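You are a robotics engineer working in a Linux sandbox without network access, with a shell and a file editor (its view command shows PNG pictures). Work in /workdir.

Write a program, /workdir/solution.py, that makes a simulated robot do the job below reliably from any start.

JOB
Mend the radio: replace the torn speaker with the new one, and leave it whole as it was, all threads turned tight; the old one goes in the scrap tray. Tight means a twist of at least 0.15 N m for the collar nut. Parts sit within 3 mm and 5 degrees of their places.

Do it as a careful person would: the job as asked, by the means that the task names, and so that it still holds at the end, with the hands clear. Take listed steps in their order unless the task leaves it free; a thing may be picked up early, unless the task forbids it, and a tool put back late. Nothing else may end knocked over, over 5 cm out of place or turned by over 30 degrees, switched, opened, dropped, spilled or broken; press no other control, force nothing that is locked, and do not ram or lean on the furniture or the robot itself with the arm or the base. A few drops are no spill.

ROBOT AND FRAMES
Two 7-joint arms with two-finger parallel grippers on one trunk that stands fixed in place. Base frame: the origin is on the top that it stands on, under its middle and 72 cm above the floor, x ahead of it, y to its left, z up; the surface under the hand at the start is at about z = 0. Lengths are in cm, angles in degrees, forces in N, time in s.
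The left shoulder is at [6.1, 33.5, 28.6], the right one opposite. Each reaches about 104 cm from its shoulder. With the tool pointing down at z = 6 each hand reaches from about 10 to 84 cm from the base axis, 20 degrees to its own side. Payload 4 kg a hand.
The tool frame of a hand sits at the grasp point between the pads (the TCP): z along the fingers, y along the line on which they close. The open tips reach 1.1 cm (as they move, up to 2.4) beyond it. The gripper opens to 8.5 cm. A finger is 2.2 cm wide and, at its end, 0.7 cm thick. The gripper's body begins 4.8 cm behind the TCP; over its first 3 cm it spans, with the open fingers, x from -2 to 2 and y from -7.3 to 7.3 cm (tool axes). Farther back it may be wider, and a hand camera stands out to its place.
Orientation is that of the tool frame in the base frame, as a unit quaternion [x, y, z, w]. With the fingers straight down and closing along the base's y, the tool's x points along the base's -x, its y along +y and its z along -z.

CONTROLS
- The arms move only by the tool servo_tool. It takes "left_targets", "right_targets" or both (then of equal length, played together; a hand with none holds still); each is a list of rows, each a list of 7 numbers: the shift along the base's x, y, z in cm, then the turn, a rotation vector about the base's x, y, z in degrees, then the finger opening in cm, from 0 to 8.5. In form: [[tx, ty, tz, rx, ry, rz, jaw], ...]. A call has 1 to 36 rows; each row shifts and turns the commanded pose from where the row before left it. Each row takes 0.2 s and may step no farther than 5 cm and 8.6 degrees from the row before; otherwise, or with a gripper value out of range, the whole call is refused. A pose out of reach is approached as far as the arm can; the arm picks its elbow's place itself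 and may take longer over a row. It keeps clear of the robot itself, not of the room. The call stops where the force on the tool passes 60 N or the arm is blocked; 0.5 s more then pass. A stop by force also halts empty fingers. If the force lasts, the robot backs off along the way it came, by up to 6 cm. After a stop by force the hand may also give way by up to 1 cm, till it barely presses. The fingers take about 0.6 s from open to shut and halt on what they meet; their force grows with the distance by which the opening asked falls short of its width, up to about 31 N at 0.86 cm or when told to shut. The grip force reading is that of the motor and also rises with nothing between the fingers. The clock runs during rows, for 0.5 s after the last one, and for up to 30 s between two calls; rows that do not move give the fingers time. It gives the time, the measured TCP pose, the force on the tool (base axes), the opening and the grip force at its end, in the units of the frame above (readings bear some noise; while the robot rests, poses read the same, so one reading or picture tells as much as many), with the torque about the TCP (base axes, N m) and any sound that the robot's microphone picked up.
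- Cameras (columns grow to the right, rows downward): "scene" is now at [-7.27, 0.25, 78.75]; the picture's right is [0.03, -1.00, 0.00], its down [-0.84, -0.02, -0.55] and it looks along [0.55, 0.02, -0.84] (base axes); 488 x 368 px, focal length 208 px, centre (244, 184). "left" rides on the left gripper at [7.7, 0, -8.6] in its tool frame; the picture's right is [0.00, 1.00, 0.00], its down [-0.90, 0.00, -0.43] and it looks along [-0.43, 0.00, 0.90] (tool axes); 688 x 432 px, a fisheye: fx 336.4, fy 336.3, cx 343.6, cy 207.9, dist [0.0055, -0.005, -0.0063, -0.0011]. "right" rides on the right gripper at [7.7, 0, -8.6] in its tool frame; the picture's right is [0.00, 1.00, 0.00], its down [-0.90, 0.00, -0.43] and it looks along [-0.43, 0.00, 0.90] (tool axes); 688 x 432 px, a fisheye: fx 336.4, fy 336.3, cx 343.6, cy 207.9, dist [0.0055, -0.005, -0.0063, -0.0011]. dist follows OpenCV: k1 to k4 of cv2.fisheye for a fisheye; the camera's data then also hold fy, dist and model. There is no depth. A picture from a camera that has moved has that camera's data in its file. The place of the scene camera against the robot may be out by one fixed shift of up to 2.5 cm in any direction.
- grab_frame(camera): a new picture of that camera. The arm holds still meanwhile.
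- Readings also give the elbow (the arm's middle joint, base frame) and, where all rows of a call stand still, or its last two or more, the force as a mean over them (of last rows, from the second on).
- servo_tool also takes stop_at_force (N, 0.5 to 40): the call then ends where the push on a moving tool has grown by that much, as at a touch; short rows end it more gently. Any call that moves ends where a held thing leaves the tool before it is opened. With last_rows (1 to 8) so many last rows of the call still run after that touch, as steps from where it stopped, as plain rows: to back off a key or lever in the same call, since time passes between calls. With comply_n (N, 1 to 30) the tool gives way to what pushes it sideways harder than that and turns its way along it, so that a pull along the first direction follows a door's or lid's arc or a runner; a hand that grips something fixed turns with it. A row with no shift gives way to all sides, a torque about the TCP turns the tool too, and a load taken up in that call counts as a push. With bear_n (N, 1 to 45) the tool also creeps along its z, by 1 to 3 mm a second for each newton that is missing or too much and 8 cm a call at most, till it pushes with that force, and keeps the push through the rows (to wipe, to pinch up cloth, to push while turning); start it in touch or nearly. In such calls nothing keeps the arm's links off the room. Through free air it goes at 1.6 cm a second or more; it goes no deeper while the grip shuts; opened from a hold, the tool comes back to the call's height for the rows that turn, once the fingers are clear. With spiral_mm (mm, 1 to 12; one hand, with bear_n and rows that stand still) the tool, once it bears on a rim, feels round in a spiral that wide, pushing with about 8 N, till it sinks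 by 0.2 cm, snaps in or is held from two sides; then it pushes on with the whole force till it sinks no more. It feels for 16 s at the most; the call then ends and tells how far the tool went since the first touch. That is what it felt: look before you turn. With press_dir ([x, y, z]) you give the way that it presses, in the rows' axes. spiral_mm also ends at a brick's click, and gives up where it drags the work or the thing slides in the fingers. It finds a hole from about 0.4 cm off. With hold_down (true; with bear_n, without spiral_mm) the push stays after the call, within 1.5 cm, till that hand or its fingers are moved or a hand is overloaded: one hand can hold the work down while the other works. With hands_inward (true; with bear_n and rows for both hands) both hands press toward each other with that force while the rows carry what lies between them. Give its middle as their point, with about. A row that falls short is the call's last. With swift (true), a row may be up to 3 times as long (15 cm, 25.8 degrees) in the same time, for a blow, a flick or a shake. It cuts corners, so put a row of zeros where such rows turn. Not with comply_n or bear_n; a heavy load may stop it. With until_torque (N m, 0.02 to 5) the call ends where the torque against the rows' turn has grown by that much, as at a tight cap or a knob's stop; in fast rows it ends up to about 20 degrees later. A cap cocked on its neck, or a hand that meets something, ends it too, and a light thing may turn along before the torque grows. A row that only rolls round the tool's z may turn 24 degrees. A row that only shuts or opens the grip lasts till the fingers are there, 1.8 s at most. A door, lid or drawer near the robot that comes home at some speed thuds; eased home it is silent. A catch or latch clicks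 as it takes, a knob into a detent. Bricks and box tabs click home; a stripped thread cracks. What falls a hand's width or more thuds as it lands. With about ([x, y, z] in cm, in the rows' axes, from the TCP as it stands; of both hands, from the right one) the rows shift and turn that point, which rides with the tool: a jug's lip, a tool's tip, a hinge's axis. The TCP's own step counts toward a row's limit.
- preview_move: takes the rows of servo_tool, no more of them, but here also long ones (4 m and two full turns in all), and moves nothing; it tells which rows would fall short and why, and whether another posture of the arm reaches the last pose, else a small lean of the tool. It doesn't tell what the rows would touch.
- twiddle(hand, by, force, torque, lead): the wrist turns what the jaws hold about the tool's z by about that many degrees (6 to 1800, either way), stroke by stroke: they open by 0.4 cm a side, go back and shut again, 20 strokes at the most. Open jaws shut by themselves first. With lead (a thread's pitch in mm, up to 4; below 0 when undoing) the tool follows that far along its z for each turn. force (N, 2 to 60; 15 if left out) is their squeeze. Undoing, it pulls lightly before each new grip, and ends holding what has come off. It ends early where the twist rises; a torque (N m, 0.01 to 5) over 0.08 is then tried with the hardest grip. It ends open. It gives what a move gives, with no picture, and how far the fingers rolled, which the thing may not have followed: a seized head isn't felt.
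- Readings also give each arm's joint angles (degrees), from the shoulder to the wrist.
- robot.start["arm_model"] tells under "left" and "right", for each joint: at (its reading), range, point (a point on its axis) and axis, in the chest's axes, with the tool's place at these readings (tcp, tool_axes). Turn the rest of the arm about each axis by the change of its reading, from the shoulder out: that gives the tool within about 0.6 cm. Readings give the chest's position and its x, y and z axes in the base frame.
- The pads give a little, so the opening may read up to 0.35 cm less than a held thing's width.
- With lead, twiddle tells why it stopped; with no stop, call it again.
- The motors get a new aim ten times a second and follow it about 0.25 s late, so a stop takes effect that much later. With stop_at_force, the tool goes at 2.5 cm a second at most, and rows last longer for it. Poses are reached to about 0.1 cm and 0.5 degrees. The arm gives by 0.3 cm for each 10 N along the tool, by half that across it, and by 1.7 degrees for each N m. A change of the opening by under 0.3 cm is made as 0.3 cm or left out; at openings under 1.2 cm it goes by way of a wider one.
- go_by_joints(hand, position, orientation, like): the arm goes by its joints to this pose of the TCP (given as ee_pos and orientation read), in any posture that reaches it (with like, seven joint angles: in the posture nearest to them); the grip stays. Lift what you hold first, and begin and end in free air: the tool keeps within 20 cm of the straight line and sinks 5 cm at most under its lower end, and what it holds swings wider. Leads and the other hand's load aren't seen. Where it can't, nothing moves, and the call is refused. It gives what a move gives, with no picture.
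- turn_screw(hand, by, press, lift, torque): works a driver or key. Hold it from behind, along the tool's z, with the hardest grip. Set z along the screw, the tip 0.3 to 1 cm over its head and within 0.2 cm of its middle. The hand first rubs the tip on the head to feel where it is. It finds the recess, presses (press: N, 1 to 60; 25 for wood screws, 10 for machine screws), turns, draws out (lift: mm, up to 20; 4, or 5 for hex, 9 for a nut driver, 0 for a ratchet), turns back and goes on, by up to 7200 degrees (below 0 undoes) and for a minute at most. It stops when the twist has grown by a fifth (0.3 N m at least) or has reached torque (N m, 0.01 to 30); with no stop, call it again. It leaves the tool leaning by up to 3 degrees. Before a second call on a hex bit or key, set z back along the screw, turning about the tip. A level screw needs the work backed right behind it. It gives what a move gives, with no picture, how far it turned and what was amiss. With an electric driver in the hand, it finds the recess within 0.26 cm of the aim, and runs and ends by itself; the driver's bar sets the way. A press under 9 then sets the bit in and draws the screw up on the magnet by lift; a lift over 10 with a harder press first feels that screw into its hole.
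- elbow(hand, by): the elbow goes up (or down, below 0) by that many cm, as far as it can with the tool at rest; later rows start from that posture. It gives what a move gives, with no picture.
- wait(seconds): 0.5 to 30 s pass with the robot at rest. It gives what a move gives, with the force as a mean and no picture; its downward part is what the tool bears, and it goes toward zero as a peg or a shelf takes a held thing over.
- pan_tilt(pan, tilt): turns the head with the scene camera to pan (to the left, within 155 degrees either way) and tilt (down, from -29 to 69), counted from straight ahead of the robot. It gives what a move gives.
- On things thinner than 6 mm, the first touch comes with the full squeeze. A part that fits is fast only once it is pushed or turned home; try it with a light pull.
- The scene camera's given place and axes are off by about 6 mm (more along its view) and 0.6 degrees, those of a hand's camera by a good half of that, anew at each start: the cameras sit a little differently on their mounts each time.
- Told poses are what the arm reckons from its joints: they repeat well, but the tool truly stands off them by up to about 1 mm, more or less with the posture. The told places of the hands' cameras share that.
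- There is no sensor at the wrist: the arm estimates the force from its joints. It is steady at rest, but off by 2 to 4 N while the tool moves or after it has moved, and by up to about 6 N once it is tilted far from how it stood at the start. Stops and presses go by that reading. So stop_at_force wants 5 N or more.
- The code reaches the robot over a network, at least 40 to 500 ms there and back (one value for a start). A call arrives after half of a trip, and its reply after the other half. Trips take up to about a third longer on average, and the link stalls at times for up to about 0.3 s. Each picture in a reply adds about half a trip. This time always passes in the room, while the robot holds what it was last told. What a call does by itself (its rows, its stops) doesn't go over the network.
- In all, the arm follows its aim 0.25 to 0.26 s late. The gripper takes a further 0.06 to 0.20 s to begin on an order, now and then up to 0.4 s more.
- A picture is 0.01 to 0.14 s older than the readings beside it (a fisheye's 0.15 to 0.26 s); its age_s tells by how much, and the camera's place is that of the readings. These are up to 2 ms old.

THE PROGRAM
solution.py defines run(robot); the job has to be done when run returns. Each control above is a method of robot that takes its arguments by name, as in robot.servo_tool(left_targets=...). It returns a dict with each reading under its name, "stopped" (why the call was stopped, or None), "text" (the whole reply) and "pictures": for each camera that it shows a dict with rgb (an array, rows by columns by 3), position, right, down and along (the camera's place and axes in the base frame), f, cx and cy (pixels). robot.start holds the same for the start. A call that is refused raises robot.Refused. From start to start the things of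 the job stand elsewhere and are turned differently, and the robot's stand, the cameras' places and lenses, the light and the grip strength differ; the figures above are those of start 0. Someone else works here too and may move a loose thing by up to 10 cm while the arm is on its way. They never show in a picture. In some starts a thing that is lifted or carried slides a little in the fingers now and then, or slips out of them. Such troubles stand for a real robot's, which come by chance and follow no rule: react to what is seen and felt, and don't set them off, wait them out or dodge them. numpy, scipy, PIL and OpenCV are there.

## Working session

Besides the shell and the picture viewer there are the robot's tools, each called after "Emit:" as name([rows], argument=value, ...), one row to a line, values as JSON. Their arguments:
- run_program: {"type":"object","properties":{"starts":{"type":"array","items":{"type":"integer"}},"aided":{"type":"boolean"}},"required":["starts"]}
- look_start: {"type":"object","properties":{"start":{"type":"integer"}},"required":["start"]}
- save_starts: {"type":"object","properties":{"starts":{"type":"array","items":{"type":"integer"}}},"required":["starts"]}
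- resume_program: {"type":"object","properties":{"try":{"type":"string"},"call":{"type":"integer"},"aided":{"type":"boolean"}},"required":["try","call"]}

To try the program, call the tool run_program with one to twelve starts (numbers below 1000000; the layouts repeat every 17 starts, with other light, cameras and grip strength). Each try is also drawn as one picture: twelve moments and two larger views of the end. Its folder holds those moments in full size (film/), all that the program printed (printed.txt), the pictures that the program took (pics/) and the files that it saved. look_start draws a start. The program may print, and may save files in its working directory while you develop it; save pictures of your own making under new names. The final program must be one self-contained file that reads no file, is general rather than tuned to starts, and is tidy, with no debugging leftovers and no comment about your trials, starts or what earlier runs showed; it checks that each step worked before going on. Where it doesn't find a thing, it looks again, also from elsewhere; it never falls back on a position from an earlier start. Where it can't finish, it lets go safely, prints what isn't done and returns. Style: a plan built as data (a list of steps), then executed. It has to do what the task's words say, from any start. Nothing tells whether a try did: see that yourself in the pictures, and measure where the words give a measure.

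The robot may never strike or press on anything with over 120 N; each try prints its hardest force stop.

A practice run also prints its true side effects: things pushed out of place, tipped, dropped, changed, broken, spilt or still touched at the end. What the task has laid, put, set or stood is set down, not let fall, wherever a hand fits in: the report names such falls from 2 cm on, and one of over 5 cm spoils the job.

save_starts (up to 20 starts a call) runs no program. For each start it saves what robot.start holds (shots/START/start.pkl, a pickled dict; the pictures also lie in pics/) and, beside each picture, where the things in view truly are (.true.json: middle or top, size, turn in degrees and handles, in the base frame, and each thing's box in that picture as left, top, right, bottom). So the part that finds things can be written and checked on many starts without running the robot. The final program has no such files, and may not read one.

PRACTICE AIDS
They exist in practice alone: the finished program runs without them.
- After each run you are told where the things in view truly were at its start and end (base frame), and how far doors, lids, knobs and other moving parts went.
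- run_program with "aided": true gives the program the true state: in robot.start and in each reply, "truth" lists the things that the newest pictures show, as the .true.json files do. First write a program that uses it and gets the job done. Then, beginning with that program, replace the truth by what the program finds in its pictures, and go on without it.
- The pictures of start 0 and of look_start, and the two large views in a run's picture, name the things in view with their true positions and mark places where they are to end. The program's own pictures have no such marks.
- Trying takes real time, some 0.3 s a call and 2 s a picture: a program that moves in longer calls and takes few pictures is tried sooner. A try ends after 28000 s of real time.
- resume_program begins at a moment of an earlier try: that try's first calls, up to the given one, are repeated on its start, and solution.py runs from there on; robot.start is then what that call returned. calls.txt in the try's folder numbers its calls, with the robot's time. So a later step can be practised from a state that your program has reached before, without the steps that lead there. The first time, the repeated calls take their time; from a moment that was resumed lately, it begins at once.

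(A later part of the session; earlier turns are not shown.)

View /workdir/m1.png

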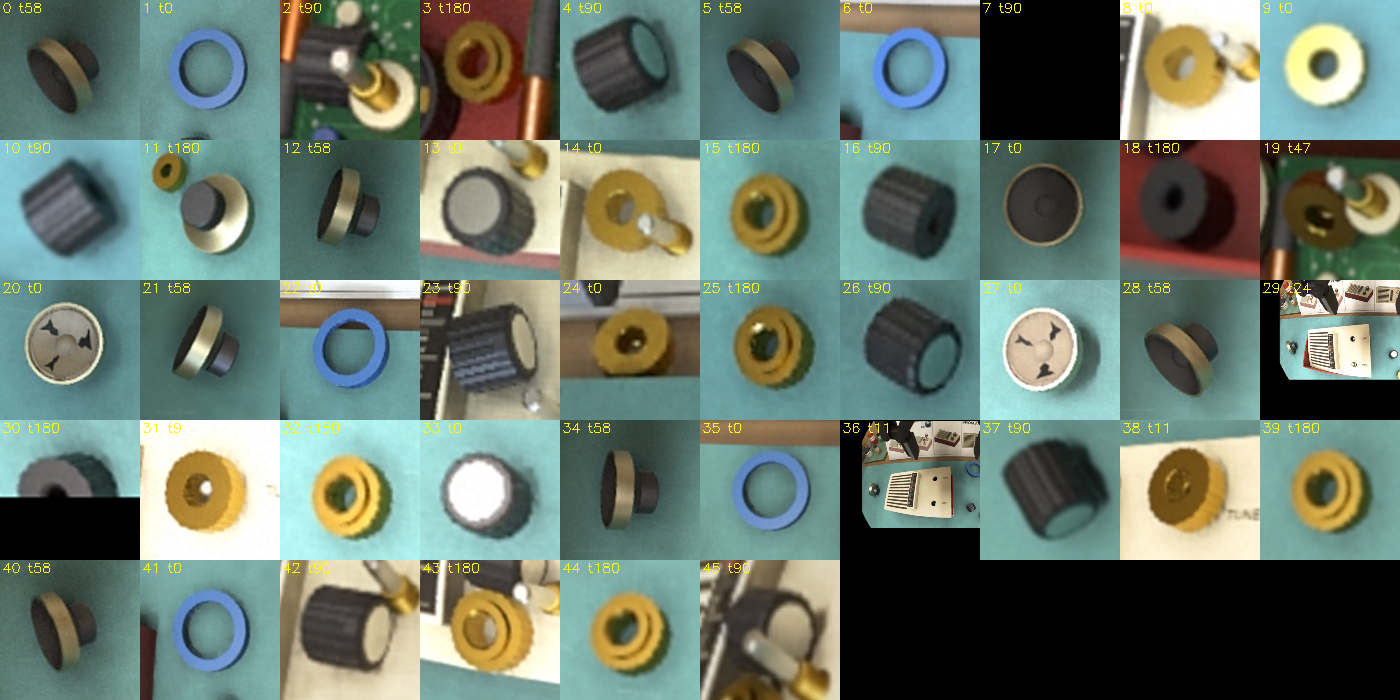

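```bash
cd /workdir && cat build.sh && cat src/a_vision.py
```

```text
#!/bin/bash
cd /workdir
cat src/a_vision.py src/b_arm.py src/c_job.py > final.py
if [ "$1" = final ]; then cp final.py solution.py; else
(cat final.py; echo "_TRACE='survey hold_radio take_off scrap put_on grasp set_down unscrew lower_in push_on screw_on tighten find find_radio search recover pick_up inspect'.split()"; cat src/z_dev.py $2) > solution.py; fi
python3 -m py_compile solution.py && wc -l final.py
"""Mend the radio: take it apart, swap the torn speaker for the new one, and put it together again.

Lengths are in cm, angles in degrees. A pose is [x, y, z, yaw, pitch, roll] of the middle of a thing's top face.
"""
import cv2
import numpy as np
from scipy.optimize import least_squares
from scipy.spatial.transform import Rotation

X, Y, Z, YAW, PITCH, ROLL = range(6)
UP = np.array([0.0, 0.0, 1.0])


def turn(yaw, pitch=0.0, roll=0.0):
    return Rotation.from_euler("ZYX", [yaw, pitch, roll], degrees=True)


def wrap(angle, period=360.0):
    return (angle + period / 2) % period - period / 2


def point_of(pose, local):
    return pose[:3] + turn(*pose[3:]).apply(local)


# ---------------------------------------------------------------- what the things look like

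def line(start, end, z=0.0, wall=0.0, count=8):
    """Edge points as rows [place, normal, height of the wall below]; the normal points to the right of the way."""
    start, end = np.array(start, float), np.array(end, float)
    places = start + np.outer((np.arange(count) + 0.5) / count, end - start)
    dx, dy = (end - start) / np.linalg.norm(end - start)
    return np.c_[places, np.tile([z, dy, -dx, 0.0, wall], (count, 1))]


def box(x0, x1, y0, y1, z=0.0, wall=0.0, step=1.0, hollow=False):
    corners = [(x0, y0), (x1, y0), (x1, y1), (x0, y1)][::-1 if hollow else 1]
    sides = zip(corners, corners[1:] + corners[:1])
    return np.vstack([line(a, b, z, wall, max(1, int(np.hypot(*np.subtract(a, b)) / step))) for a, b in sides])


def circle(radius, z=0.0, wall=0.0, count=32, hollow=False):
    angles = np.arange(count) * 2 * np.pi / count
    outward = np.c_[np.cos(angles), np.sin(angles), np.zeros(count)]
    return np.c_[radius * outward + z * UP, -outward if hollow else outward, np.full(count, wall)]


class Look:
    """Edges across which a mix of the log colours falls by at least `contrast`, sought on a grid that wide."""

    def __init__(self, mix, contrast, grid, outline, detail=(), angular=False):
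        self.mix, self.contrast, self.grid, self.angular = mix, contrast, grid, angular
        self.outline = np.vstack(outline)
        self.detail = np.vstack([np.empty((0, 7)), *detail])
        self.edges = np.vstack([self.outline, self.detail])


GRILLE = [box(0.82 * i - 0.13, 0.82 * i + 0.27, 0.63, 7.98, step=1.2, hollow=True) for i in range(-5, 6)]
DIAL = box(-3.7, 3.7, -1.88, -0.52, z=1.4, step=0.7, hollow=True)
FRONT = Look((1, 0, 0), 0.15, 0.9, [box(-5.3, 5.3, -9, 9, step=0.8)], [DIAL, *GRILLE], angular=True)
CASE = Look((1, -1, 0), 0.3, 0.9, [box(-5.3, 5.3, -9, 9, wall=4.6, step=0.6)], angular=True)
TRAY = Look((1, -1, 0), 0.08, 0.9, [box(-5.45, 5.45, -5.95, 5.95)], angular=True)
KNOB = Look((0, -1, 0), 0.2, 0.2, [circle(1.09, wall=1.9), circle(0.83, hollow=True)])
NUT_TOP = Look((1, -0.7, 0), 0.1, 0.2, [circle(1.29, count=40)])
NUT_BODY = Look((1, 0, -1), 0.2, 0.25, [circle(1.29, wall=1.2, count=40)])
RING = Look((-0.3, -0.7, 1), 0.1, 0.3, [circle(2.9, wall=1.0), circle(2.1, wall=0.5, hollow=True)])
NEW_SPEAKER = Look((-0.5, -0.5, 0), 0.15, 0.25, [circle(2.27, count=48)])
TORN_SPEAKER = Look((1, -1, 0), 0.12, 0.3, [circle(2.5, count=48)])


# ---------------------------------------------------------------- finding things in pictures

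class View:
    """A hand camera's picture; `mount` is the shift and turn by which that camera sits off its told place."""

    FINGER_ROW = 258

    def __init__(self, picture, mount):
        self.picture = picture
        self.colours = cv2.GaussianBlur(np.log(np.asarray(picture["rgb"], np.float32) + 30), (0, 0), 0.7)
        self.remount(mount)

    def remount(self, mount):
        told = np.array([self.picture[axis] for axis in ("right", "down", "along")], float)
        self.eye = np.array(self.picture["position"], float) + mount[:3] @ told
        self.axes = Rotation.from_rotvec(mount[3:], degrees=True).as_matrix() @ told

    def project(self, points):
        lens = self.picture
        x, y, z = np.moveaxis((points - self.eye) @ self.axes.T, -1, 0)
        radius = np.hypot(x, y) + 1e-9
        angle = np.arctan2(radius, z)
        scale = angle * np.polyval([*lens["dist"][::-1], 1], angle ** 2) / radius
        return np.stack([lens["cx"] + lens["f"] * x * scale, lens["cy"] + lens["fy"] * y * scale], -1)

    def shows(self, points):
        """Whether the points lie in the part of the picture that the fingers leave free."""
        u, v = np.moveaxis(self.project(points), -1, 0)
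        return (abs(u - self.picture["cx"]) < 290) & (v > 8) & (v < self.FINGER_ROW)

    def sample(self, mix, pixels):
        pixels = pixels.astype(np.float32)
        layer = self.colours @ np.array(mix, np.float32)
        return np.vstack([cv2.remap(layer, pixels[i:i + 30000], None, cv2.INTER_LINEAR, borderMode=cv2.BORDER_REPLICATE)
                          for i in range(0, len(pixels), 30000)])

    def edges(self, edges, places, rotation):
        """Edge points and normals in the base frame; a wall that faces the camera shows its foot as the outline."""
        points = places + rotation.apply(edges[:, :3])
        normals = rotation.apply(edges[:, 3:6])
        facing = ((self.eye - points) * normals).sum(-1) > 0
        return points - (facing * edges[:, 6])[..., None] * rotation.apply(UP), normals

    def match(self, look, edges, pose, reach):
        """For each edge point: the nearest pixel on a fitting edge, the edge's normal there, and whether there is one."""
        rotation = turn(*pose[3:])
        points, normals = self.edges(edges, pose[:3], rotation)
        pixels = self.project(points)
        along = self.project(points + 0.01 * np.cross(rotation.apply(UP), normals)) - pixels
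        across = along[:, ::-1] * [-1, 1] / np.linalg.norm(along, axis=1)[:, None]
        steps = np.arange(-reach - 2, reach + 2.01, 0.5)
        profile = self.sample(look.mix, pixels[:, None] + steps[:, None] * across[:, None])
        fall, steps = profile[:, :-6] - profile[:, 6:], steps[3:-3]
        best = 1 + np.argmax(fall[:, 1:-1] * (1 - 0.4 * (steps[1:-1] / reach) ** 2), axis=1)
        before, peak, after = (fall[np.arange(len(best)), best + k] for k in (-1, 0, 1))
        shift = steps[best] + 0.25 * np.clip((after - before) / (2 * peak - before - after + 1e-6), -1, 1)
        return pixels + shift[:, None] * across, across, (peak > look.contrast) & (peak >= np.maximum(before, after))

    def misfit(self, edges, pose, matches):
        pixels, across, found = matches
        points, _ = self.edges(edges, pose[:3], turn(*pose[3:]))
        return ((self.project(points) - pixels) * across).sum(1)[found]


def fit(view, look, pose, free, rough=False):
    """Refine the `free` entries of a pose; also gives the share of the edges that are seen where they should be."""
    pose, free, blur = np.array(pose, float), list(free), 0.0
    pixels_per_cm = view.picture["f"] / np.linalg.norm(pose[:3] - view.eye)
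    reach = int(max(4, (1.3 if rough else 0.5) * look.grid * pixels_per_cm))
    for edges, reach in [(look.outline, reach), (look.outline, reach // 2 + 1), (look.edges, 3), (look.edges, 3)]:
        matches = view.match(look, edges, pose, reach)
        if matches[2].sum() < 8:
            return pose, 0.0

        def misfit(values):
            pose[free] = values[1:]
            return np.r_[view.misfit(edges, pose, matches) - values[0], values[0]]

        result = least_squares(misfit, [blur, *pose[free]], loss="cauchy", f_scale=reach / 4, max_nfev=12)
        blur, pose[free] = np.clip(result.x[0], -2, 2), result.x[1:]
    groups = [group for group in (look.outline, look.detail) if len(group)]
    errors = [view.misfit(group, pose, view.match(look, group, pose, 4)) - blur for group in groups]
    return pose, min((abs(error) < 1.3).sum() / len(group) for error, group in zip(errors, groups))


def detect(view, look, guess, radius, yaws=(0,), free=None, keep=4):
    """Fit the look at its likeliest places within `radius` of the guess; gives (pose, share seen), the best first."""
    ticks = np.arange(-radius, radius + look.grid / 2, look.grid)
    places = guess[:3] + np.stack(np.meshgrid(ticks, ticks, [0.0]), -1).reshape(-1, 3)
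    places = places[view.shows(places)]
    if not len(places):
        return []
    edges = look.outline[::2]
    scores = []
    for yaw in yaws:
        points, normals = view.edges(edges, places[:, None], turn(guess[YAW] + yaw))
        inside, outside = (view.sample(look.mix, view.project(points + side * 0.8 * look.grid * normals))
                           for side in (-1, 1))
        scores.append(np.tanh((inside - outside) / (2 * look.contrast)).mean(1))
    scores, fits = np.array(scores), []
    for _ in range(keep):
        yaw, place = np.unravel_index(scores.argmax(), scores.shape)
        if scores[yaw, place] < 0.2:
            break
        start = [*places[place], guess[YAW] + yaws[yaw], 0, 0]
        fits.append(fit(view, look, start, free or ([X, Y, YAW] if look.angular else [X, Y]), rough=True))
        alike = abs(wrap(np.array(yaws) - yaws[yaw])) < 45
        scores[np.ix_(alike, np.linalg.norm(places - places[place], axis=1) < 5 * look.grid)] = 0
    return sorted(fits, key=lambda found: -found[1])


def calibrate(views, pose):
    """The camera's mount and the front's pose from pictures of the front, whose height is known."""
    own_poses = [fit(view, FRONT, pose, [X, Y, Z, YAW], rough=True) for view in views]
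    matches = [view.match(FRONT, FRONT.edges, own, 3) for view, (own, _) in zip(views, own_poses)]
    pose = np.array(pose, float)

    def misfit(values):
        pose[[X, Y, YAW]] = values[6:9]
        for view in views:
            view.remount(values[:6])
        pixels = np.concatenate([view.misfit(FRONT.edges, pose, found) - values[9] for view, found in zip(views, matches)])
        return np.r_[pixels, np.tile(0.5 * values[3:6], 8)]

    start = least_squares(misfit, np.r_[np.zeros(6), pose[[X, Y, YAW]], 0.0], loss="soft_l1").x
    result = least_squares(misfit, start, loss="cauchy", f_scale=0.5)
    agree = min(share for _, share in own_poses) > 0.45 and np.median(abs(misfit(result.x))) < 0.6
    return (result.x[:6], pose) if agree else None
```

```bash
cd /workdir && cat src/b_arm.py && cat src/z_dev.py
```

```text
# ---------------------------------------------------------------- the arms

DOWN = Rotation.from_quat([0, 1, 0, 0])
OPEN, SHUT = 8.5, 0.0


class Mishap(Exception):
    """An attempt went wrong; another may do."""


class Slipped(Mishap):
    """The part has left the fingers."""


class GiveUp(Exception):
    """The job can't be finished."""


class Arm:
    """One arm with its gripper and camera; `readings` is the newest reply, shared by both arms."""

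    def __init__(self, robot, side, readings, yaw_range, rest):
        self.robot, self.side, self.readings = robot, side, readings
        self.yaw_range, self.rest = yaw_range, rest
        self.jaw, self.load, self.mount = OPEN, None, np.zeros(6)

    def read(self, name):
        return np.array(self.readings[f"{self.side}_{name}"], float)

    @property
    def position(self):
        return self.read("ee_pos")

    @property
    def gap(self):
        return float(self.read("finger_gap"))

    @property
    def angles(self):
        """Yaw, pitch and roll of the tool from pointing straight down, the yaw within the wrist's range."""
        yaw, pitch, roll = (Rotation.from_quat(self.read("orientation")) * DOWN.inv()).as_euler("ZYX", degrees=True)
        middle = np.mean(self.yaw_range)
        return np.array([middle + wrap(yaw - middle), pitch, roll])

    def call(self, control, **arguments):
        reply = getattr(self.robot, control)(**arguments)
        self.readings.update(reply)
        if self.load and self.gap < self.load.width - 0.7:
            name, self.load = self.load.name, None
            raise Slipped(f"the {name} slipped out")
        return reply["stopped"]

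    def play(self, steps, **options):
        """Play steps of [shift, turn] with the jaws as last set; tells why they were stopped, if they were."""
        rows = [[*map(float, step), float(self.jaw)] for step in steps]
        for first in range(0, len(rows), 36):
            stopped = self.call("servo_tool", **{f"{self.side}_targets": rows[first:first + 36]}, **options)
            if stopped:
                return stopped
        return None

    def path(self, points, angles, step):
        """Steps through the points, turning evenly to the angles on the way."""
        points = np.vstack([self.position, *points])
        start = self.angles
        change = np.zeros(3) if angles is None else np.r_[angles, 0, 0][:3] - start
        lengths = np.linalg.norm(np.diff(points, axis=0), axis=1) + 1e-6
        counts = np.ceil(lengths * max(1 / step, np.linalg.norm(change) / 8 / lengths.sum())).astype(int)
        shifts = np.repeat(np.diff(points, axis=0) / counts[:, None], counts, axis=0)
        rotations = Rotation.from_euler("ZYX", start + np.outer(np.linspace(0, 1, len(shifts) + 1), change), degrees=True)
        return np.c_[shifts, (rotations[1:] * rotations[:-1].inv()).as_rotvec(degrees=True)]

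    def go(self, *points, angles=None, jaw=None, step=4.0, still=0):
        """Move through free air."""
        if jaw is not None:
            self.jaw = jaw
        for way in (points, points[-1:]):
            stopped = self.play([*self.path(way, angles, step), *np.zeros((still, 6))])
            if np.linalg.norm(self.position - points[-1]) < 0.6:
                return
            if stopped:
                break
        raise Mishap(f"the {self.side} arm didn't get there ({stopped or 'out of reach'})")

    def align(self, point, angles):
        """Move to a pose and take out what error remains."""
        for _ in range(3):
            self.go(point, angles=angles, step=2.0, still=1)
            if np.linalg.norm((self.position - point)[:2]) < 0.05:
                break

    def feel(self, point, force=7, step=0.3):
        """Move slowly toward a point; tells whether something was touched on the way."""
        return bool(self.play(self.path([point], None, step), stop_at_force=force))

    def rise(self, height, step=2.0):
        if self.position[Z] < height - 0.3:
            self.go([*self.position[:2], height], step=step)

    def grip(self, jaw):
        self.jaw = jaw
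        if jaw != SHUT:
            self.load = None
        self.play(np.zeros((1, 6)))

    def roll(self, by, rise=0.0, **options):
        """Turn the tool about its own axis."""
        count = int(np.ceil(abs(by) / 24))
        return self.play([[0, 0, rise / count, 0, 0, by / count]] * count, **options)

    def look(self):
        return View(self.robot.grab_frame(camera=self.side)["pictures"][self.side], self.mount)


# ==== DEV LOGGING ====
import traceback as _tb
_LOG=open('log.txt','w'); _S={'n':0,'t':0,'truth':{}}
np.set_printoptions(precision=2,suppress=True,linewidth=250)
def _log(*a): _LOG.write(' '.join(str(x) for x in a)+'\n'); _LOG.flush()
_print=print
def print(*a): _log('PRINT',*a); _print(f"[{_S['n']}@{_S['t']:.0f}]",*a)
_WATCH=('knob','nut','front','case','speaker','ring','tray')
class _Proxy:
    def __init__(s,r): s._r=r; s.start=r.start; s.Refused=r.Refused
    def __getattr__(s,name):
        f=getattr(s._r,name)
        def g(**k):
            _S['n']+=1
            try: r=f(**k)
            except Exception as e: _log('  #',_S['n'],name,'REFUSED',e); raise
            if 't' in r: _S['t']=r['t']
            if name=='grab_frame':
                _log('  #',_S['n'],'PIC',k['camera'])
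                for t in r.get('truth',[]):
                    if 'centre' in t and any(w in t['name'] for w in _WATCH):
                        key=(t['name'],tuple(t['centre']),t.get('yaw'),t.get('tilt'))
                        if key not in _S['truth']: _S['truth'][key]=1; _log('        TRUE',*key)
                return r
            h='left' if 'left_targets' in k or k.get('hand')=='left' else 'right'
            rows=k.get(h+'_targets',[]); e=(Rotation.from_quat(r[h+'_orientation'])*DOWN.inv()).as_euler('ZYX',degrees=True)
            _log('  #',_S['n'],f"{r['t']:.0f}",h[0],name[:5],len(rows),np.round(np.sum(rows,0)[[0,1,2,5]],2) if rows else '',{a:b for a,b in k.items() if 'targets' not in a and a not in('orientation','like')} or '','->',r[h+'_ee_pos'],np.round(e,1),'F',r[h+'_ft_force'],'Tz',r[h+'_ft_torque'][2],'gap',r[h+'_finger_gap'],r[h+'_gripper_force'],'J7',r[h+'_joint angles'][6],('HEARD '+str(r['heard'])) if r.get('heard') else '',('STOP '+r['stopped'][:110]) if r['stopped'] else '')
            return r
        return g
def _wrap(owner,name,show=False):
    f=owner[name] if isinstance(owner,dict) else getattr(owner,name)
    def g(*a,**k):
        tag=[getattr(x,'name',x if isinstance(x,str) else '') for x in a]+[n for x in a for n,v in globals().items() if isinstance(x,Look) and v is x]
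        if not show: _log('>',name,*[t for t in tag if t])
        _S['d']=_S.get('d',0)+show
        try: r=f(*a,**k)
        finally: _S['d']-=show
        if show and _S['d']==0: _log('      =',name,*[t for t in tag if t],r[:2] if isinstance(r,list) else r)
        return r
    if isinstance(owner,dict): owner[name]=g
    else: setattr(owner,name,g)
for _n in ('fit','detect','calibrate'): _wrap(globals(),_n,True)
for _n,_f in list(vars(Job).items()):
    if callable(_f) and not _n.startswith('_') and _n in _TRACE: _wrap(Job,_n)
import json as _json
def _dump(job):
    L=lambda v: None if v is None else np.round(v,3).tolist()
    return _json.dumps(dict(radio=L(job.radio),tray=L(job.tray),closed=job.closed,holding=job.holding,mounts=[L(job.left.mount),L(job.right.mount)],jaws=[job.left.jaw,job.right.jaw],parts={n:L(p.pose) for n,p in job.parts.items()}))
def _restore(job,d):
    A=lambda v: None if v is None else np.array(v,float)
    job.radio,job.tray,job.closed,job.holding=A(d['radio']),A(d['tray']),d['closed'],d['holding']
    job.left.mount,job.right.mount=map(A,d['mounts']); job.left.jaw,job.right.jaw=d['jaws']
    for n,v in d['parts'].items(): job.parts[n].pose=A(v)
_ST=open('states.txt','w')
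def _step(name):
    f=getattr(Job,name)
    def g(job,*a):
        _ST.write(f"{_S['n']}|{name}|{'|'.join(a)}|{_dump(job)}\n"); _ST.flush()
        return f(job,*a)
    setattr(Job,name,g)
for _n in {p[0] for p in PLAN}: _step(_n)
_run=run
def run(robot):
    try: _run(_Proxy(robot))
    except Exception: _log(_tb.format_exc()); _print(_tb.format_exc()[-600:])
```

```bash
cd /workdir && cat src/c_job.py
```

```text
# ---------------------------------------------------------------- the job

class Part:
    """A loose part: its size, where the TCP goes in its frame, and where it sits in the frame of the radio's front."""

    def __init__(self, name, looks, radius, height, width, grip, seat, side="right"):
        self.name, self.looks, self.side = name, looks, side
        self.radius, self.height, self.width = radius, height, width
        self.grip, self.seat = np.array(grip, float), np.array(seat, float)
        self.pose = None


def radio_parts():
    parts = [Part("front", [FRONT], 10.5, 0.8, 1.8, (0, -1.2, 2.6), (0, 0, 0)),
             Part("ring", [RING], 2.9, 1.0, 5.8, (0, 0, 1.1), (0, 4, -0.6)),
             Part("torn speaker", [TORN_SPEAKER], 2.5, 2.9, 5.0, (0, 0, 1.0), (0, 4, -1.1)),
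             Part("new speaker", [NEW_SPEAKER], 2.5, 2.9, 5.0, (0, 0, 1.0), (0, 4, -1.1), "left")]
    for which, x in (("near", -2.6), ("far", 2.6)):
        parts += [Part(f"{which} knob", [KNOB], 1.15, 1.9, 2.25, (0, 0, 0.85), (x, -5.6, 3.3)),
                  Part(f"{which} nut", [NUT_TOP, NUT_BODY], 1.3, 1.2, 2.55, (0, 0, 1.45), (x, -5.6, 1.2))]
    return {part.name: part for part in parts}


RADIO_HEIGHT, RIM, SHAFT_TOP = 5.0, -0.4, 2.8
TRAY_HEIGHT, TRAY_FLOOR = 2.8, 0.4
FINGERTIP = 2.42
PITCH_OF_THREAD, THREAD_TURN, STROKE = 0.1, 2160, 240
LOOKOUTS = {"right": [(43, 14), (43, -6), (33, 14), (33, -6), (43, 28)],
            "left": [(43, 32), (48, 18), (33, 36), (33, 18), (43, 48)]}
PARKING = {"near knob": (-11.5, -7), "far knob": (0, -15.5), "near nut": (-11.5, -14), "far nut": (-6, -18),
           "front": (-13.5, 6), "ring": (7.5, -16.5), "new speaker": (0, 16), "torn speaker": (0, 24)}


class Job:
    def __init__(self, robot):
        readings = dict(robot.start)
        self.robot = robot
        self.left = Arm(robot, "left", readings, (-190, -10), (40, 44, 25))
        self.right = Arm(robot, "right", readings, (-165, 75), (40, -10, 25))
        self.parts = radio_parts()
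        self.radio = self.tray = None
        self.closed, self.holding = True, False

    @property
    def mat(self):
        return self.radio[Z] - RADIO_HEIGHT

    @property
    def travel(self):
        """A height of the TCP at which empty fingers pass over everything."""
        return self.radio[Z] + 7.5

    def seat_of(self, part):
        return np.r_[point_of(self.radio, part.seat), self.radio[3:]]

    def use(self, side):
        """The arm of that side, with the other one out of its way."""
        arm, other = (self.left, self.right) if side == "left" else (self.right, self.left)
        if not self.holding and np.linalg.norm(other.position - other.rest) > 3:
            self.retire(other)
        return arm

    def retire(self, arm):
        arm.rise(16)
        arm.go(arm.rest, angles=[min(0, arm.yaw_range[1] - 20)], jaw=OPEN)

    # ------------------------------------------------------------ looking

    def look_at(self, arm, point, height, yaw=0.0, ahead=3.5):
        yaw = np.clip(yaw, *arm.yaw_range)
        arm.rise(min(height, self.travel) if self.radio is not None else 0)
        arm.go([*(point[:2] + turn(yaw).apply([ahead, 0, 0])[:2]), height], angles=[yaw], jaw=OPEN, still=1)
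        return arm.look()

    def search(self, arm, what, sighting):
        """Look from one lookout after another until `sighting` gives a pose."""
        for spot in LOOKOUTS[arm.side]:
            pose = sighting(self.look_at(arm, np.array(spot), 26, ahead=0), np.array(spot))
            if pose is not None:
                return pose
        raise GiveUp(f"the {what} is nowhere to be seen")

    def find_radio(self, arm):
        """Measure the radio's pose from close by, following it if it has been moved."""
        look = FRONT if self.closed else CASE
        drop = np.r_[0, 0, 0 if self.closed else RIM, 0, 0, 0]

        def sighting(view, centre, radius=20):
            guess = np.r_[centre[:2], (self.radio + drop)[2:]]
            return best(detect(view, look, guess, radius, range(-40, 41, 10)), 0.45)

        for _ in range(4):
            view = self.look_at(arm, point_of(self.radio, [0, -3 if self.holding else 0, 0]), self.radio[Z] + 10,
                                self.radio[YAW])
            pose = best([fit(view, look, self.radio + drop, [X, Y, YAW])], 0.55)
            if pose is None:
                pose = sighting(view, self.radio, 12)
            if pose is None:
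                pose = self.search(arm, "radio", sighting)
            moved = np.linalg.norm((pose - self.radio)[:2])
            self.radio = pose - drop
            if moved < 1.5:
                return view
        raise Mishap("the radio doesn't stay put")

    def sight(self, view, part, centre, radius):
        """The part's pose in a picture, if it stands upright there and isn't another one of its kind."""
        guess = np.r_[centre[:2], self.mat + part.height, 0 if part.pose is None else part.pose[YAW], 0, 0]
        fits = [found for look in part.looks
                for found in detect(view, look, guess, radius, range(-40, 41, 10) if look.angular else (0,))]
        others = [other.pose for other in self.parts.values() if other is not part and other.pose is not None]
        return best([(pose, share) for pose, share in fits
                     if all(np.linalg.norm((pose - other)[:2]) > 1.5 for other in others)
                     and np.any(abs(turn(self.radio[YAW]).inv().apply((pose - self.radio)[:3])[:2]) > [6, 9.7])], 0.6)

    def find(self, arm, part):
        """Measure the pose of a part that is off the radio from close by, following it if it has been moved."""
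        for _ in range(4):
            pose = self.sight(self.look_at(arm, part.pose, self.travel), part, part.pose, 12)
            if pose is None:
                pose = self.search(arm, part.name, lambda view, spot: self.sight(view, part, spot, 22))
            moved = np.linalg.norm((pose - part.pose)[:2])
            part.pose = pose
            if moved < 2.5:
                return
        raise Mishap(f"the {part.name} doesn't stay put")

    # ------------------------------------------------------------ getting ready

    def get_ready(self):
        """Bring the left wrist into the middle of its range and both hands to their resting places."""
        self.left.go([42, 42, 33])
        self.left.call("go_by_joints", hand="left", position=[42, 42, 31], like=[0, 15, 15, 90, -5, 75, -115],
                       orientation=[float(q) for q in (turn(-45) * DOWN).as_quat()])

    def survey(self):
        """Find the radio, feel its height, calibrate both hand cameras on its grille, and find tray and new speaker."""
        arm = self.use("right")
        self.closed = True
        self.radio = self.search(arm, "radio", lambda view, spot: best(
            detect(view, FRONT, np.r_[spot, RADIO_HEIGHT, 0, 0, 0], 22, range(0, 360, 10), [X, Y, Z, YAW]), 0.5))
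        self.radio[YAW] = wrap(self.radio[YAW])
        spot = point_of(self.radio, [0, 4.5, FINGERTIP])
        arm.go([*spot[:2], self.travel], spot + 1.6 * UP, jaw=SHUT)
        if not arm.feel(spot - 1.6 * UP, step=0.2):
            raise Mishap("the radio's front wasn't felt")
        self.radio[Z] = arm.position[Z] - FINGERTIP
        self.calibrate(arm, [((3, -7), 11, 25), ((0, 5), 11, -60), ((-3, -3), 9.5, -150)])
        self.tray = self.find_tray(arm)
        arm = self.use("left")
        self.calibrate(arm, [((3, 7), 11, -15), ((0, -3), 11, -95), ((-3, 3), 9.5, -180)])
        speaker = self.parts["new speaker"]
        speaker.pose = self.search(arm, speaker.name, lambda view, spot: self.sight(view, speaker, spot, 22))

    def calibrate(self, arm, stations):
        views = [self.look_at(arm, point_of(self.radio, [*spot, 0]), self.radio[Z] + height, self.radio[YAW] + yaw, 0)
                 for spot, height, yaw in stations]
        result = calibrate(views, self.radio)
        if result is None:
            raise Mishap("the pictures of the radio disagree")
        arm.mount, self.radio = result

    def find_tray(self, arm):
        def sighting(view, spot):
            fits = detect(view, TRAY, np.r_[spot, self.mat + TRAY_HEIGHT, 0, 0, 0], 22, range(0, 180, 10), keep=6)
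            return best([found for found in fits if np.linalg.norm((found[0] - self.radio)[:2]) > 11], 0.4)

        return self.search(arm, "scrap tray", sighting)

    # ------------------------------------------------------------ steadying the radio

    def hold_radio(self):
        """Press on the grille with the left fingertips, leaning away from the right hand."""
        arm = self.use("left")
        self.find_radio(arm)
        angles = [self.radio[YAW] - 90, -40]
        tip = point_of(self.radio, [0, 4, 0]) + FINGERTIP * turn(*angles).apply(UP)
        arm.go([*tip[:2], self.travel], tip + 1.2 * UP, angles=angles, jaw=SHUT)
        arm.play(np.zeros((3, 6)), bear_n=28, press_dir=[0, 0, -1], hold_down=True)
        self.holding = True
        if arm.read("ft_force")[Z] < 15:
            self.let_go_of_radio()
            raise Mishap("the left hand doesn't bear on the radio")

    def let_go_of_radio(self):
        self.holding = False
        self.retire(self.left)

    # ------------------------------------------------------------ handling parts

    def grasp(self, arm, part, pose, yaw):
        point = point_of(pose, part.grip)
        arm.rise(self.travel)
        arm.go([*point[:2], self.travel], angles=[yaw], jaw=part.width + 1.2)
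        if arm.feel([*point[:2], max(point[Z] + 2, pose[Z] + FINGERTIP + 1.3 + 1.4 * (part.name == "front"))], 12, 0.5):
            raise Mishap(f"the fingers ran into something above the {part.name}")
        arm.align([*point[:2], max(point[Z] + 1.5, pose[Z] + FINGERTIP + 0.8 + 1.4 * (part.name == "front"))], [yaw])
        if arm.feel(point, force=9, step=0.5) and arm.position[Z] > point[Z] + 0.3:
            raise Mishap(f"the fingers ran into something at the {part.name}")
        arm.go(point, angles=[yaw])
        arm.grip(SHUT)
        if abs(arm.gap - part.width) > 0.3:
            raise Mishap(f"the fingers missed the {part.name}")
        arm.load = part

    def carry_height(self, part):
        """The TCP's height at which the part passes over the radio."""
        obstacle = RIM if part.seat[Y] > 0 and part.name != "torn speaker" else SHAFT_TOP + 0.5 * (part.seat[Z] > 3)
        if part.name == "ring":
            obstacle = SHAFT_TOP
        return self.radio[Z] + obstacle + 0.9 + part.height + part.grip[Z]

    def set_down(self, arm, part, spot, floor, yaw):
        """Carry the part to a spot and stand it there."""
        height = max(arm.position[Z], self.carry_height(part))
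        point = np.r_[spot[:2] + turn(yaw).apply(part.grip)[:2], floor + part.height + part.grip[Z]]
        arm.rise(height, step=1.0)
        arm.go([*point[:2], height], point + 1.2 * UP, angles=[yaw], step=3.0)
        arm.feel(point - 0.2 * UP)
        if arm.position[Z] > point[Z] + 1.0:
            raise Mishap(f"the spot for the {part.name} is taken")
        arm.grip(part.width + 1.2)
        part.pose = np.r_[spot[:2], floor + part.height, yaw, 0, 0]
        arm.rise(self.travel)

    def park(self, arm, part):
        yaw = self.radio[YAW] - (0 if part.name == "front" else 15)
        self.set_down(arm, part, point_of(self.radio, [*PARKING[part.name], 0]), self.mat, yaw)

    def attempt(self, part, action):
        """Run an action on a part with its arm; if that fails, free the hand and note where the part may be."""
        arm = self.use(part.side)
        try:
            action(arm, part)
        except Slipped:
            part.pose = np.r_[arm.position[:2] - turn(arm.angles[0]).apply(part.grip)[:2], self.mat + part.height,
                              arm.angles[0], 0, 0]
            raise
        except Mishap:
            if arm.load:
                self.park(arm, part)
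            else:
                arm.grip(min(OPEN, arm.gap + 1.0))
            raise

    # ------------------------------------------------------------ taking the radio apart

    def take_off(self, name):
        self.attempt(self.parts[name], self.remove)

    def remove(self, arm, part):
        if part.pose is None:
            self.find_radio(arm)
            if part.name.endswith("nut"):
                self.unscrew(arm, part)
            else:
                self.grasp(arm, part, self.seat_of(part), self.radio[YAW] - 15 * part.name.endswith("knob"))
            arm.go(arm.position + 1.2 * UP, step=0.3)
            if part.name == "front":
                self.closed = False
            self.park(arm, part)
        self.find(arm, part)

    def is_fast(self, arm):
        """Whether what the fingers hold stays down under a light pull."""
        start = arm.position
        arm.play([[0, 0, 0.2, 0, 0, 0]] * 2)
        fast = arm.position[Z] - start[Z] < 0.24
        arm.play([[0, 0, -0.4, 0, 0, 0]])
        return fast

    def regrip(self, arm, part, point, yaw):
        """Let go of a nut that is on its shaft, turn the hand to a new yaw and grip again."""
        arm.jaw, arm.load = part.width + 1.0, None
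        count = int(np.ceil(abs(yaw - arm.angles[0]) / 24))
        arm.play([np.zeros(6), *[[0, 0, 0, 0, 0, (yaw - arm.angles[0]) / count]] * count])
        arm.go(point, angles=[yaw])
        arm.grip(SHUT)
        if abs(arm.gap - part.width) > 0.3:
            raise Mishap(f"the fingers missed the {part.name}")

    def unscrew(self, arm, part):
        point, yaw = point_of(self.seat_of(part), part.grip), self.radio[YAW] - 165
        self.grasp(arm, part, self.seat_of(part), yaw)
        for turned in range(STROKE, THREAD_TURN + 5 * STROKE, STROKE):
            arm.roll(STROKE, rise=PITCH_OF_THREAD * STROKE / 360)
            if turned > THREAD_TURN and not self.is_fast(arm):
                arm.load = part
                return
            self.regrip(arm, part, point + UP * PITCH_OF_THREAD * min(turned, THREAD_TURN) / 360, yaw)
        raise Mishap(f"the {part.name} doesn't come off")

    def scrap(self, name):
        self.attempt(self.parts[name], self.discard)

    def discard(self, arm, part):
        self.tray = self.find_tray(arm)
        if part.pose is None:
            self.find_radio(arm)
            self.grasp(arm, part, self.seat_of(part), self.radio[YAW])
            arm.go(arm.position + 1.2 * UP, step=0.3)
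        else:
            self.find(arm, part)
            self.grasp(arm, part, part.pose, 0)
        self.set_down(arm, part, self.tray, self.mat + TRAY_FLOOR, wrap(self.tray[YAW], 90))

    # ------------------------------------------------------------ putting it together

    def put_on(self, name):
        self.attempt(self.parts[name], self.install)

    def install(self, arm, part):
        self.find_radio(arm)
        self.find(arm, part)
        yaw = part.pose[YAW] if part.name == "front" else self.radio[YAW] - 15
        self.grasp(arm, part, part.pose, yaw)
        point, yaw = point_of(self.seat_of(part), part.grip), self.radio[YAW] - (0 if part.name == "front" else 15)
        height = self.carry_height(part)
        arm.go([*arm.position[:2], height], [*point[:2], height], angles=[yaw], step=3.0, still=1)
        view = arm.look()
        if part.name.endswith("nut"):
            self.screw_on(arm, part, point, yaw)
        else:
            shift, twist = self.offset_in_hand(arm, part, view)
            point, yaw = point - shift, yaw - twist
            if part.name.endswith("knob"):
                self.push_on(arm, part, point, yaw)
            else:
                self.lower_in(arm, part, point, yaw)
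        arm.grip(max(arm.gap, part.width + 1.2))
        part.pose = None
        if part.name == "front":
            self.closed = True
        arm.rise(self.travel)
        self.find_radio(arm)

    def offset_in_hand(self, arm, part, view):
        """How far the part is shifted and turned from where the fingers should hold it."""
        look = part.looks[0]
        expected = np.r_[arm.position - turn(*arm.angles).apply(part.grip), arm.angles]
        loose, share = fit(view, look, expected, [X, Y, Z, PITCH] + [YAW] * look.angular, rough=True)
        pose, share = fit(view, look, expected, [X, Y] + [YAW] * look.angular)
        if share < 0.1 or np.linalg.norm((pose - expected)[:2]) > 0.3:
            raise Mishap(f"the {part.name} has slid in the fingers")
        return point_of(pose, part.grip) - arm.position, (pose - expected)[YAW]

    def lower_in(self, arm, part, point, yaw):
        """Lower a part that lies loose in its seat."""
        arm.align(point + UP * (3.6 if part.name == "front" else 1.4), [yaw])
        arm.feel(point - 0.3 * UP, step=0.25)
        if arm.position[Z] > point[Z] + 0.22:
            arm.play(np.zeros((2, 6)), bear_n=8, spiral_mm=3)
        if arm.position[Z] > point[Z] + 0.22:
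            raise Mishap(f"the {part.name} doesn't go in")

    def push_on(self, arm, part, point, yaw):
        """Push a knob home on its shaft."""
        arm.align(point + 1.8 * UP, [yaw])
        arm.feel(point - 0.3 * UP, force=10)
        for _ in range(3):
            on_rim = {"spiral_mm": 2} if arm.position[Z] > point[Z] + 0.7 else {}
            if "snap" not in str(arm.readings.get("heard")):
                arm.play(np.zeros((6, 6)), bear_n=20, **on_rim)
        if "snap" not in str(arm.readings.get("heard")):
            raise Mishap(f"the {part.name} doesn't go home")

    def screw_on(self, arm, part, point, yaw):
        """Set a nut on its thread, run it down and tighten it."""
        start = point + UP * PITCH_OF_THREAD * THREAD_TURN / 360
        arm.align(start + 2.6 * UP, [yaw])
        arm.feel(start - 0.3 * UP)
        if arm.position[Z] > start[Z] + 1.2:
            arm.play(np.zeros((2, 6)), bear_n=8, spiral_mm=4)
            arm.feel(start - 0.3 * UP)
        if arm.position[Z] > start[Z] + 1.2:
            raise Mishap(f"the {part.name} doesn't go over its shaft")
        yaw = self.radio[YAW] + 75
        for _ in range(4):
            self.regrip(arm, part, start, yaw)
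            arm.roll(-STROKE, bear_n=6)
            if self.is_fast(arm):
                break
        else:
            arm.load = part
            raise Mishap(f"the {part.name} doesn't catch its thread")
        for turned in range(STROKE, THREAD_TURN, STROKE):
            self.regrip(arm, part, start - UP * PITCH_OF_THREAD * turned / 360, yaw)
            stroke = min(STROKE, THREAD_TURN - 60 - turned)
            arm.roll(-stroke, rise=-PITCH_OF_THREAD * stroke / 360)
        self.tighten(arm, part, point, yaw)

    def tighten(self, arm, part, point, yaw):
        self.regrip(arm, part, point, yaw)
        for _ in range(4):
            stopped = arm.call("twiddle", hand=arm.side, by=240, force=20, torque=0.27, lead=10 * PITCH_OF_THREAD)
            if stopped and "rose to the torque" in stopped:
                return
        raise GiveUp(f"the {part.name} doesn't get tight")

    def clear_hands(self):
        for arm in (self.left, self.right):
            self.retire(arm)


def best(fits, least):
    """The pose of the best of the fits, if enough of its edges are seen."""
    pose, share = max(fits, key=lambda found: found[1], default=(None, 0))
    return pose if share >= least else None


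PLAN = [
    ("get_ready",),
    ("survey",),
    ("hold_radio",),
    ("take_off", "near knob"),
    ("take_off", "far knob"),
    ("take_off", "near nut"),
    ("take_off", "far nut"),
    ("let_go_of_radio",),
    ("take_off", "front"),
    ("take_off", "ring"),
    ("scrap", "torn speaker"),
    ("put_on", "new speaker"),
    ("put_on", "ring"),
    ("put_on", "front"),
    ("hold_radio",),
    ("put_on", "near nut"),
    ("put_on", "far nut"),
    ("put_on", "near knob"),
    ("put_on", "far knob"),
    ("let_go_of_radio",),
    ("clear_hands",),
]
ATTEMPTS = 5


def run(robot):
    job = Job(robot)
    for number, (action, *arguments) in enumerate(PLAN):
        try:
            for attempt in range(ATTEMPTS):
                try:
                    getattr(job, action)(*arguments)
                    break
                except Mishap as mishap:
                    print(f"{action} {' '.join(arguments)}: {mishap}")
            else:
                raise GiveUp("too many attempts")
        except (GiveUp, robot.Refused) as reason:
            print(f"Stopped: {reason}. Not done from step {number}")
            return
    print("The radio is mended.")
```

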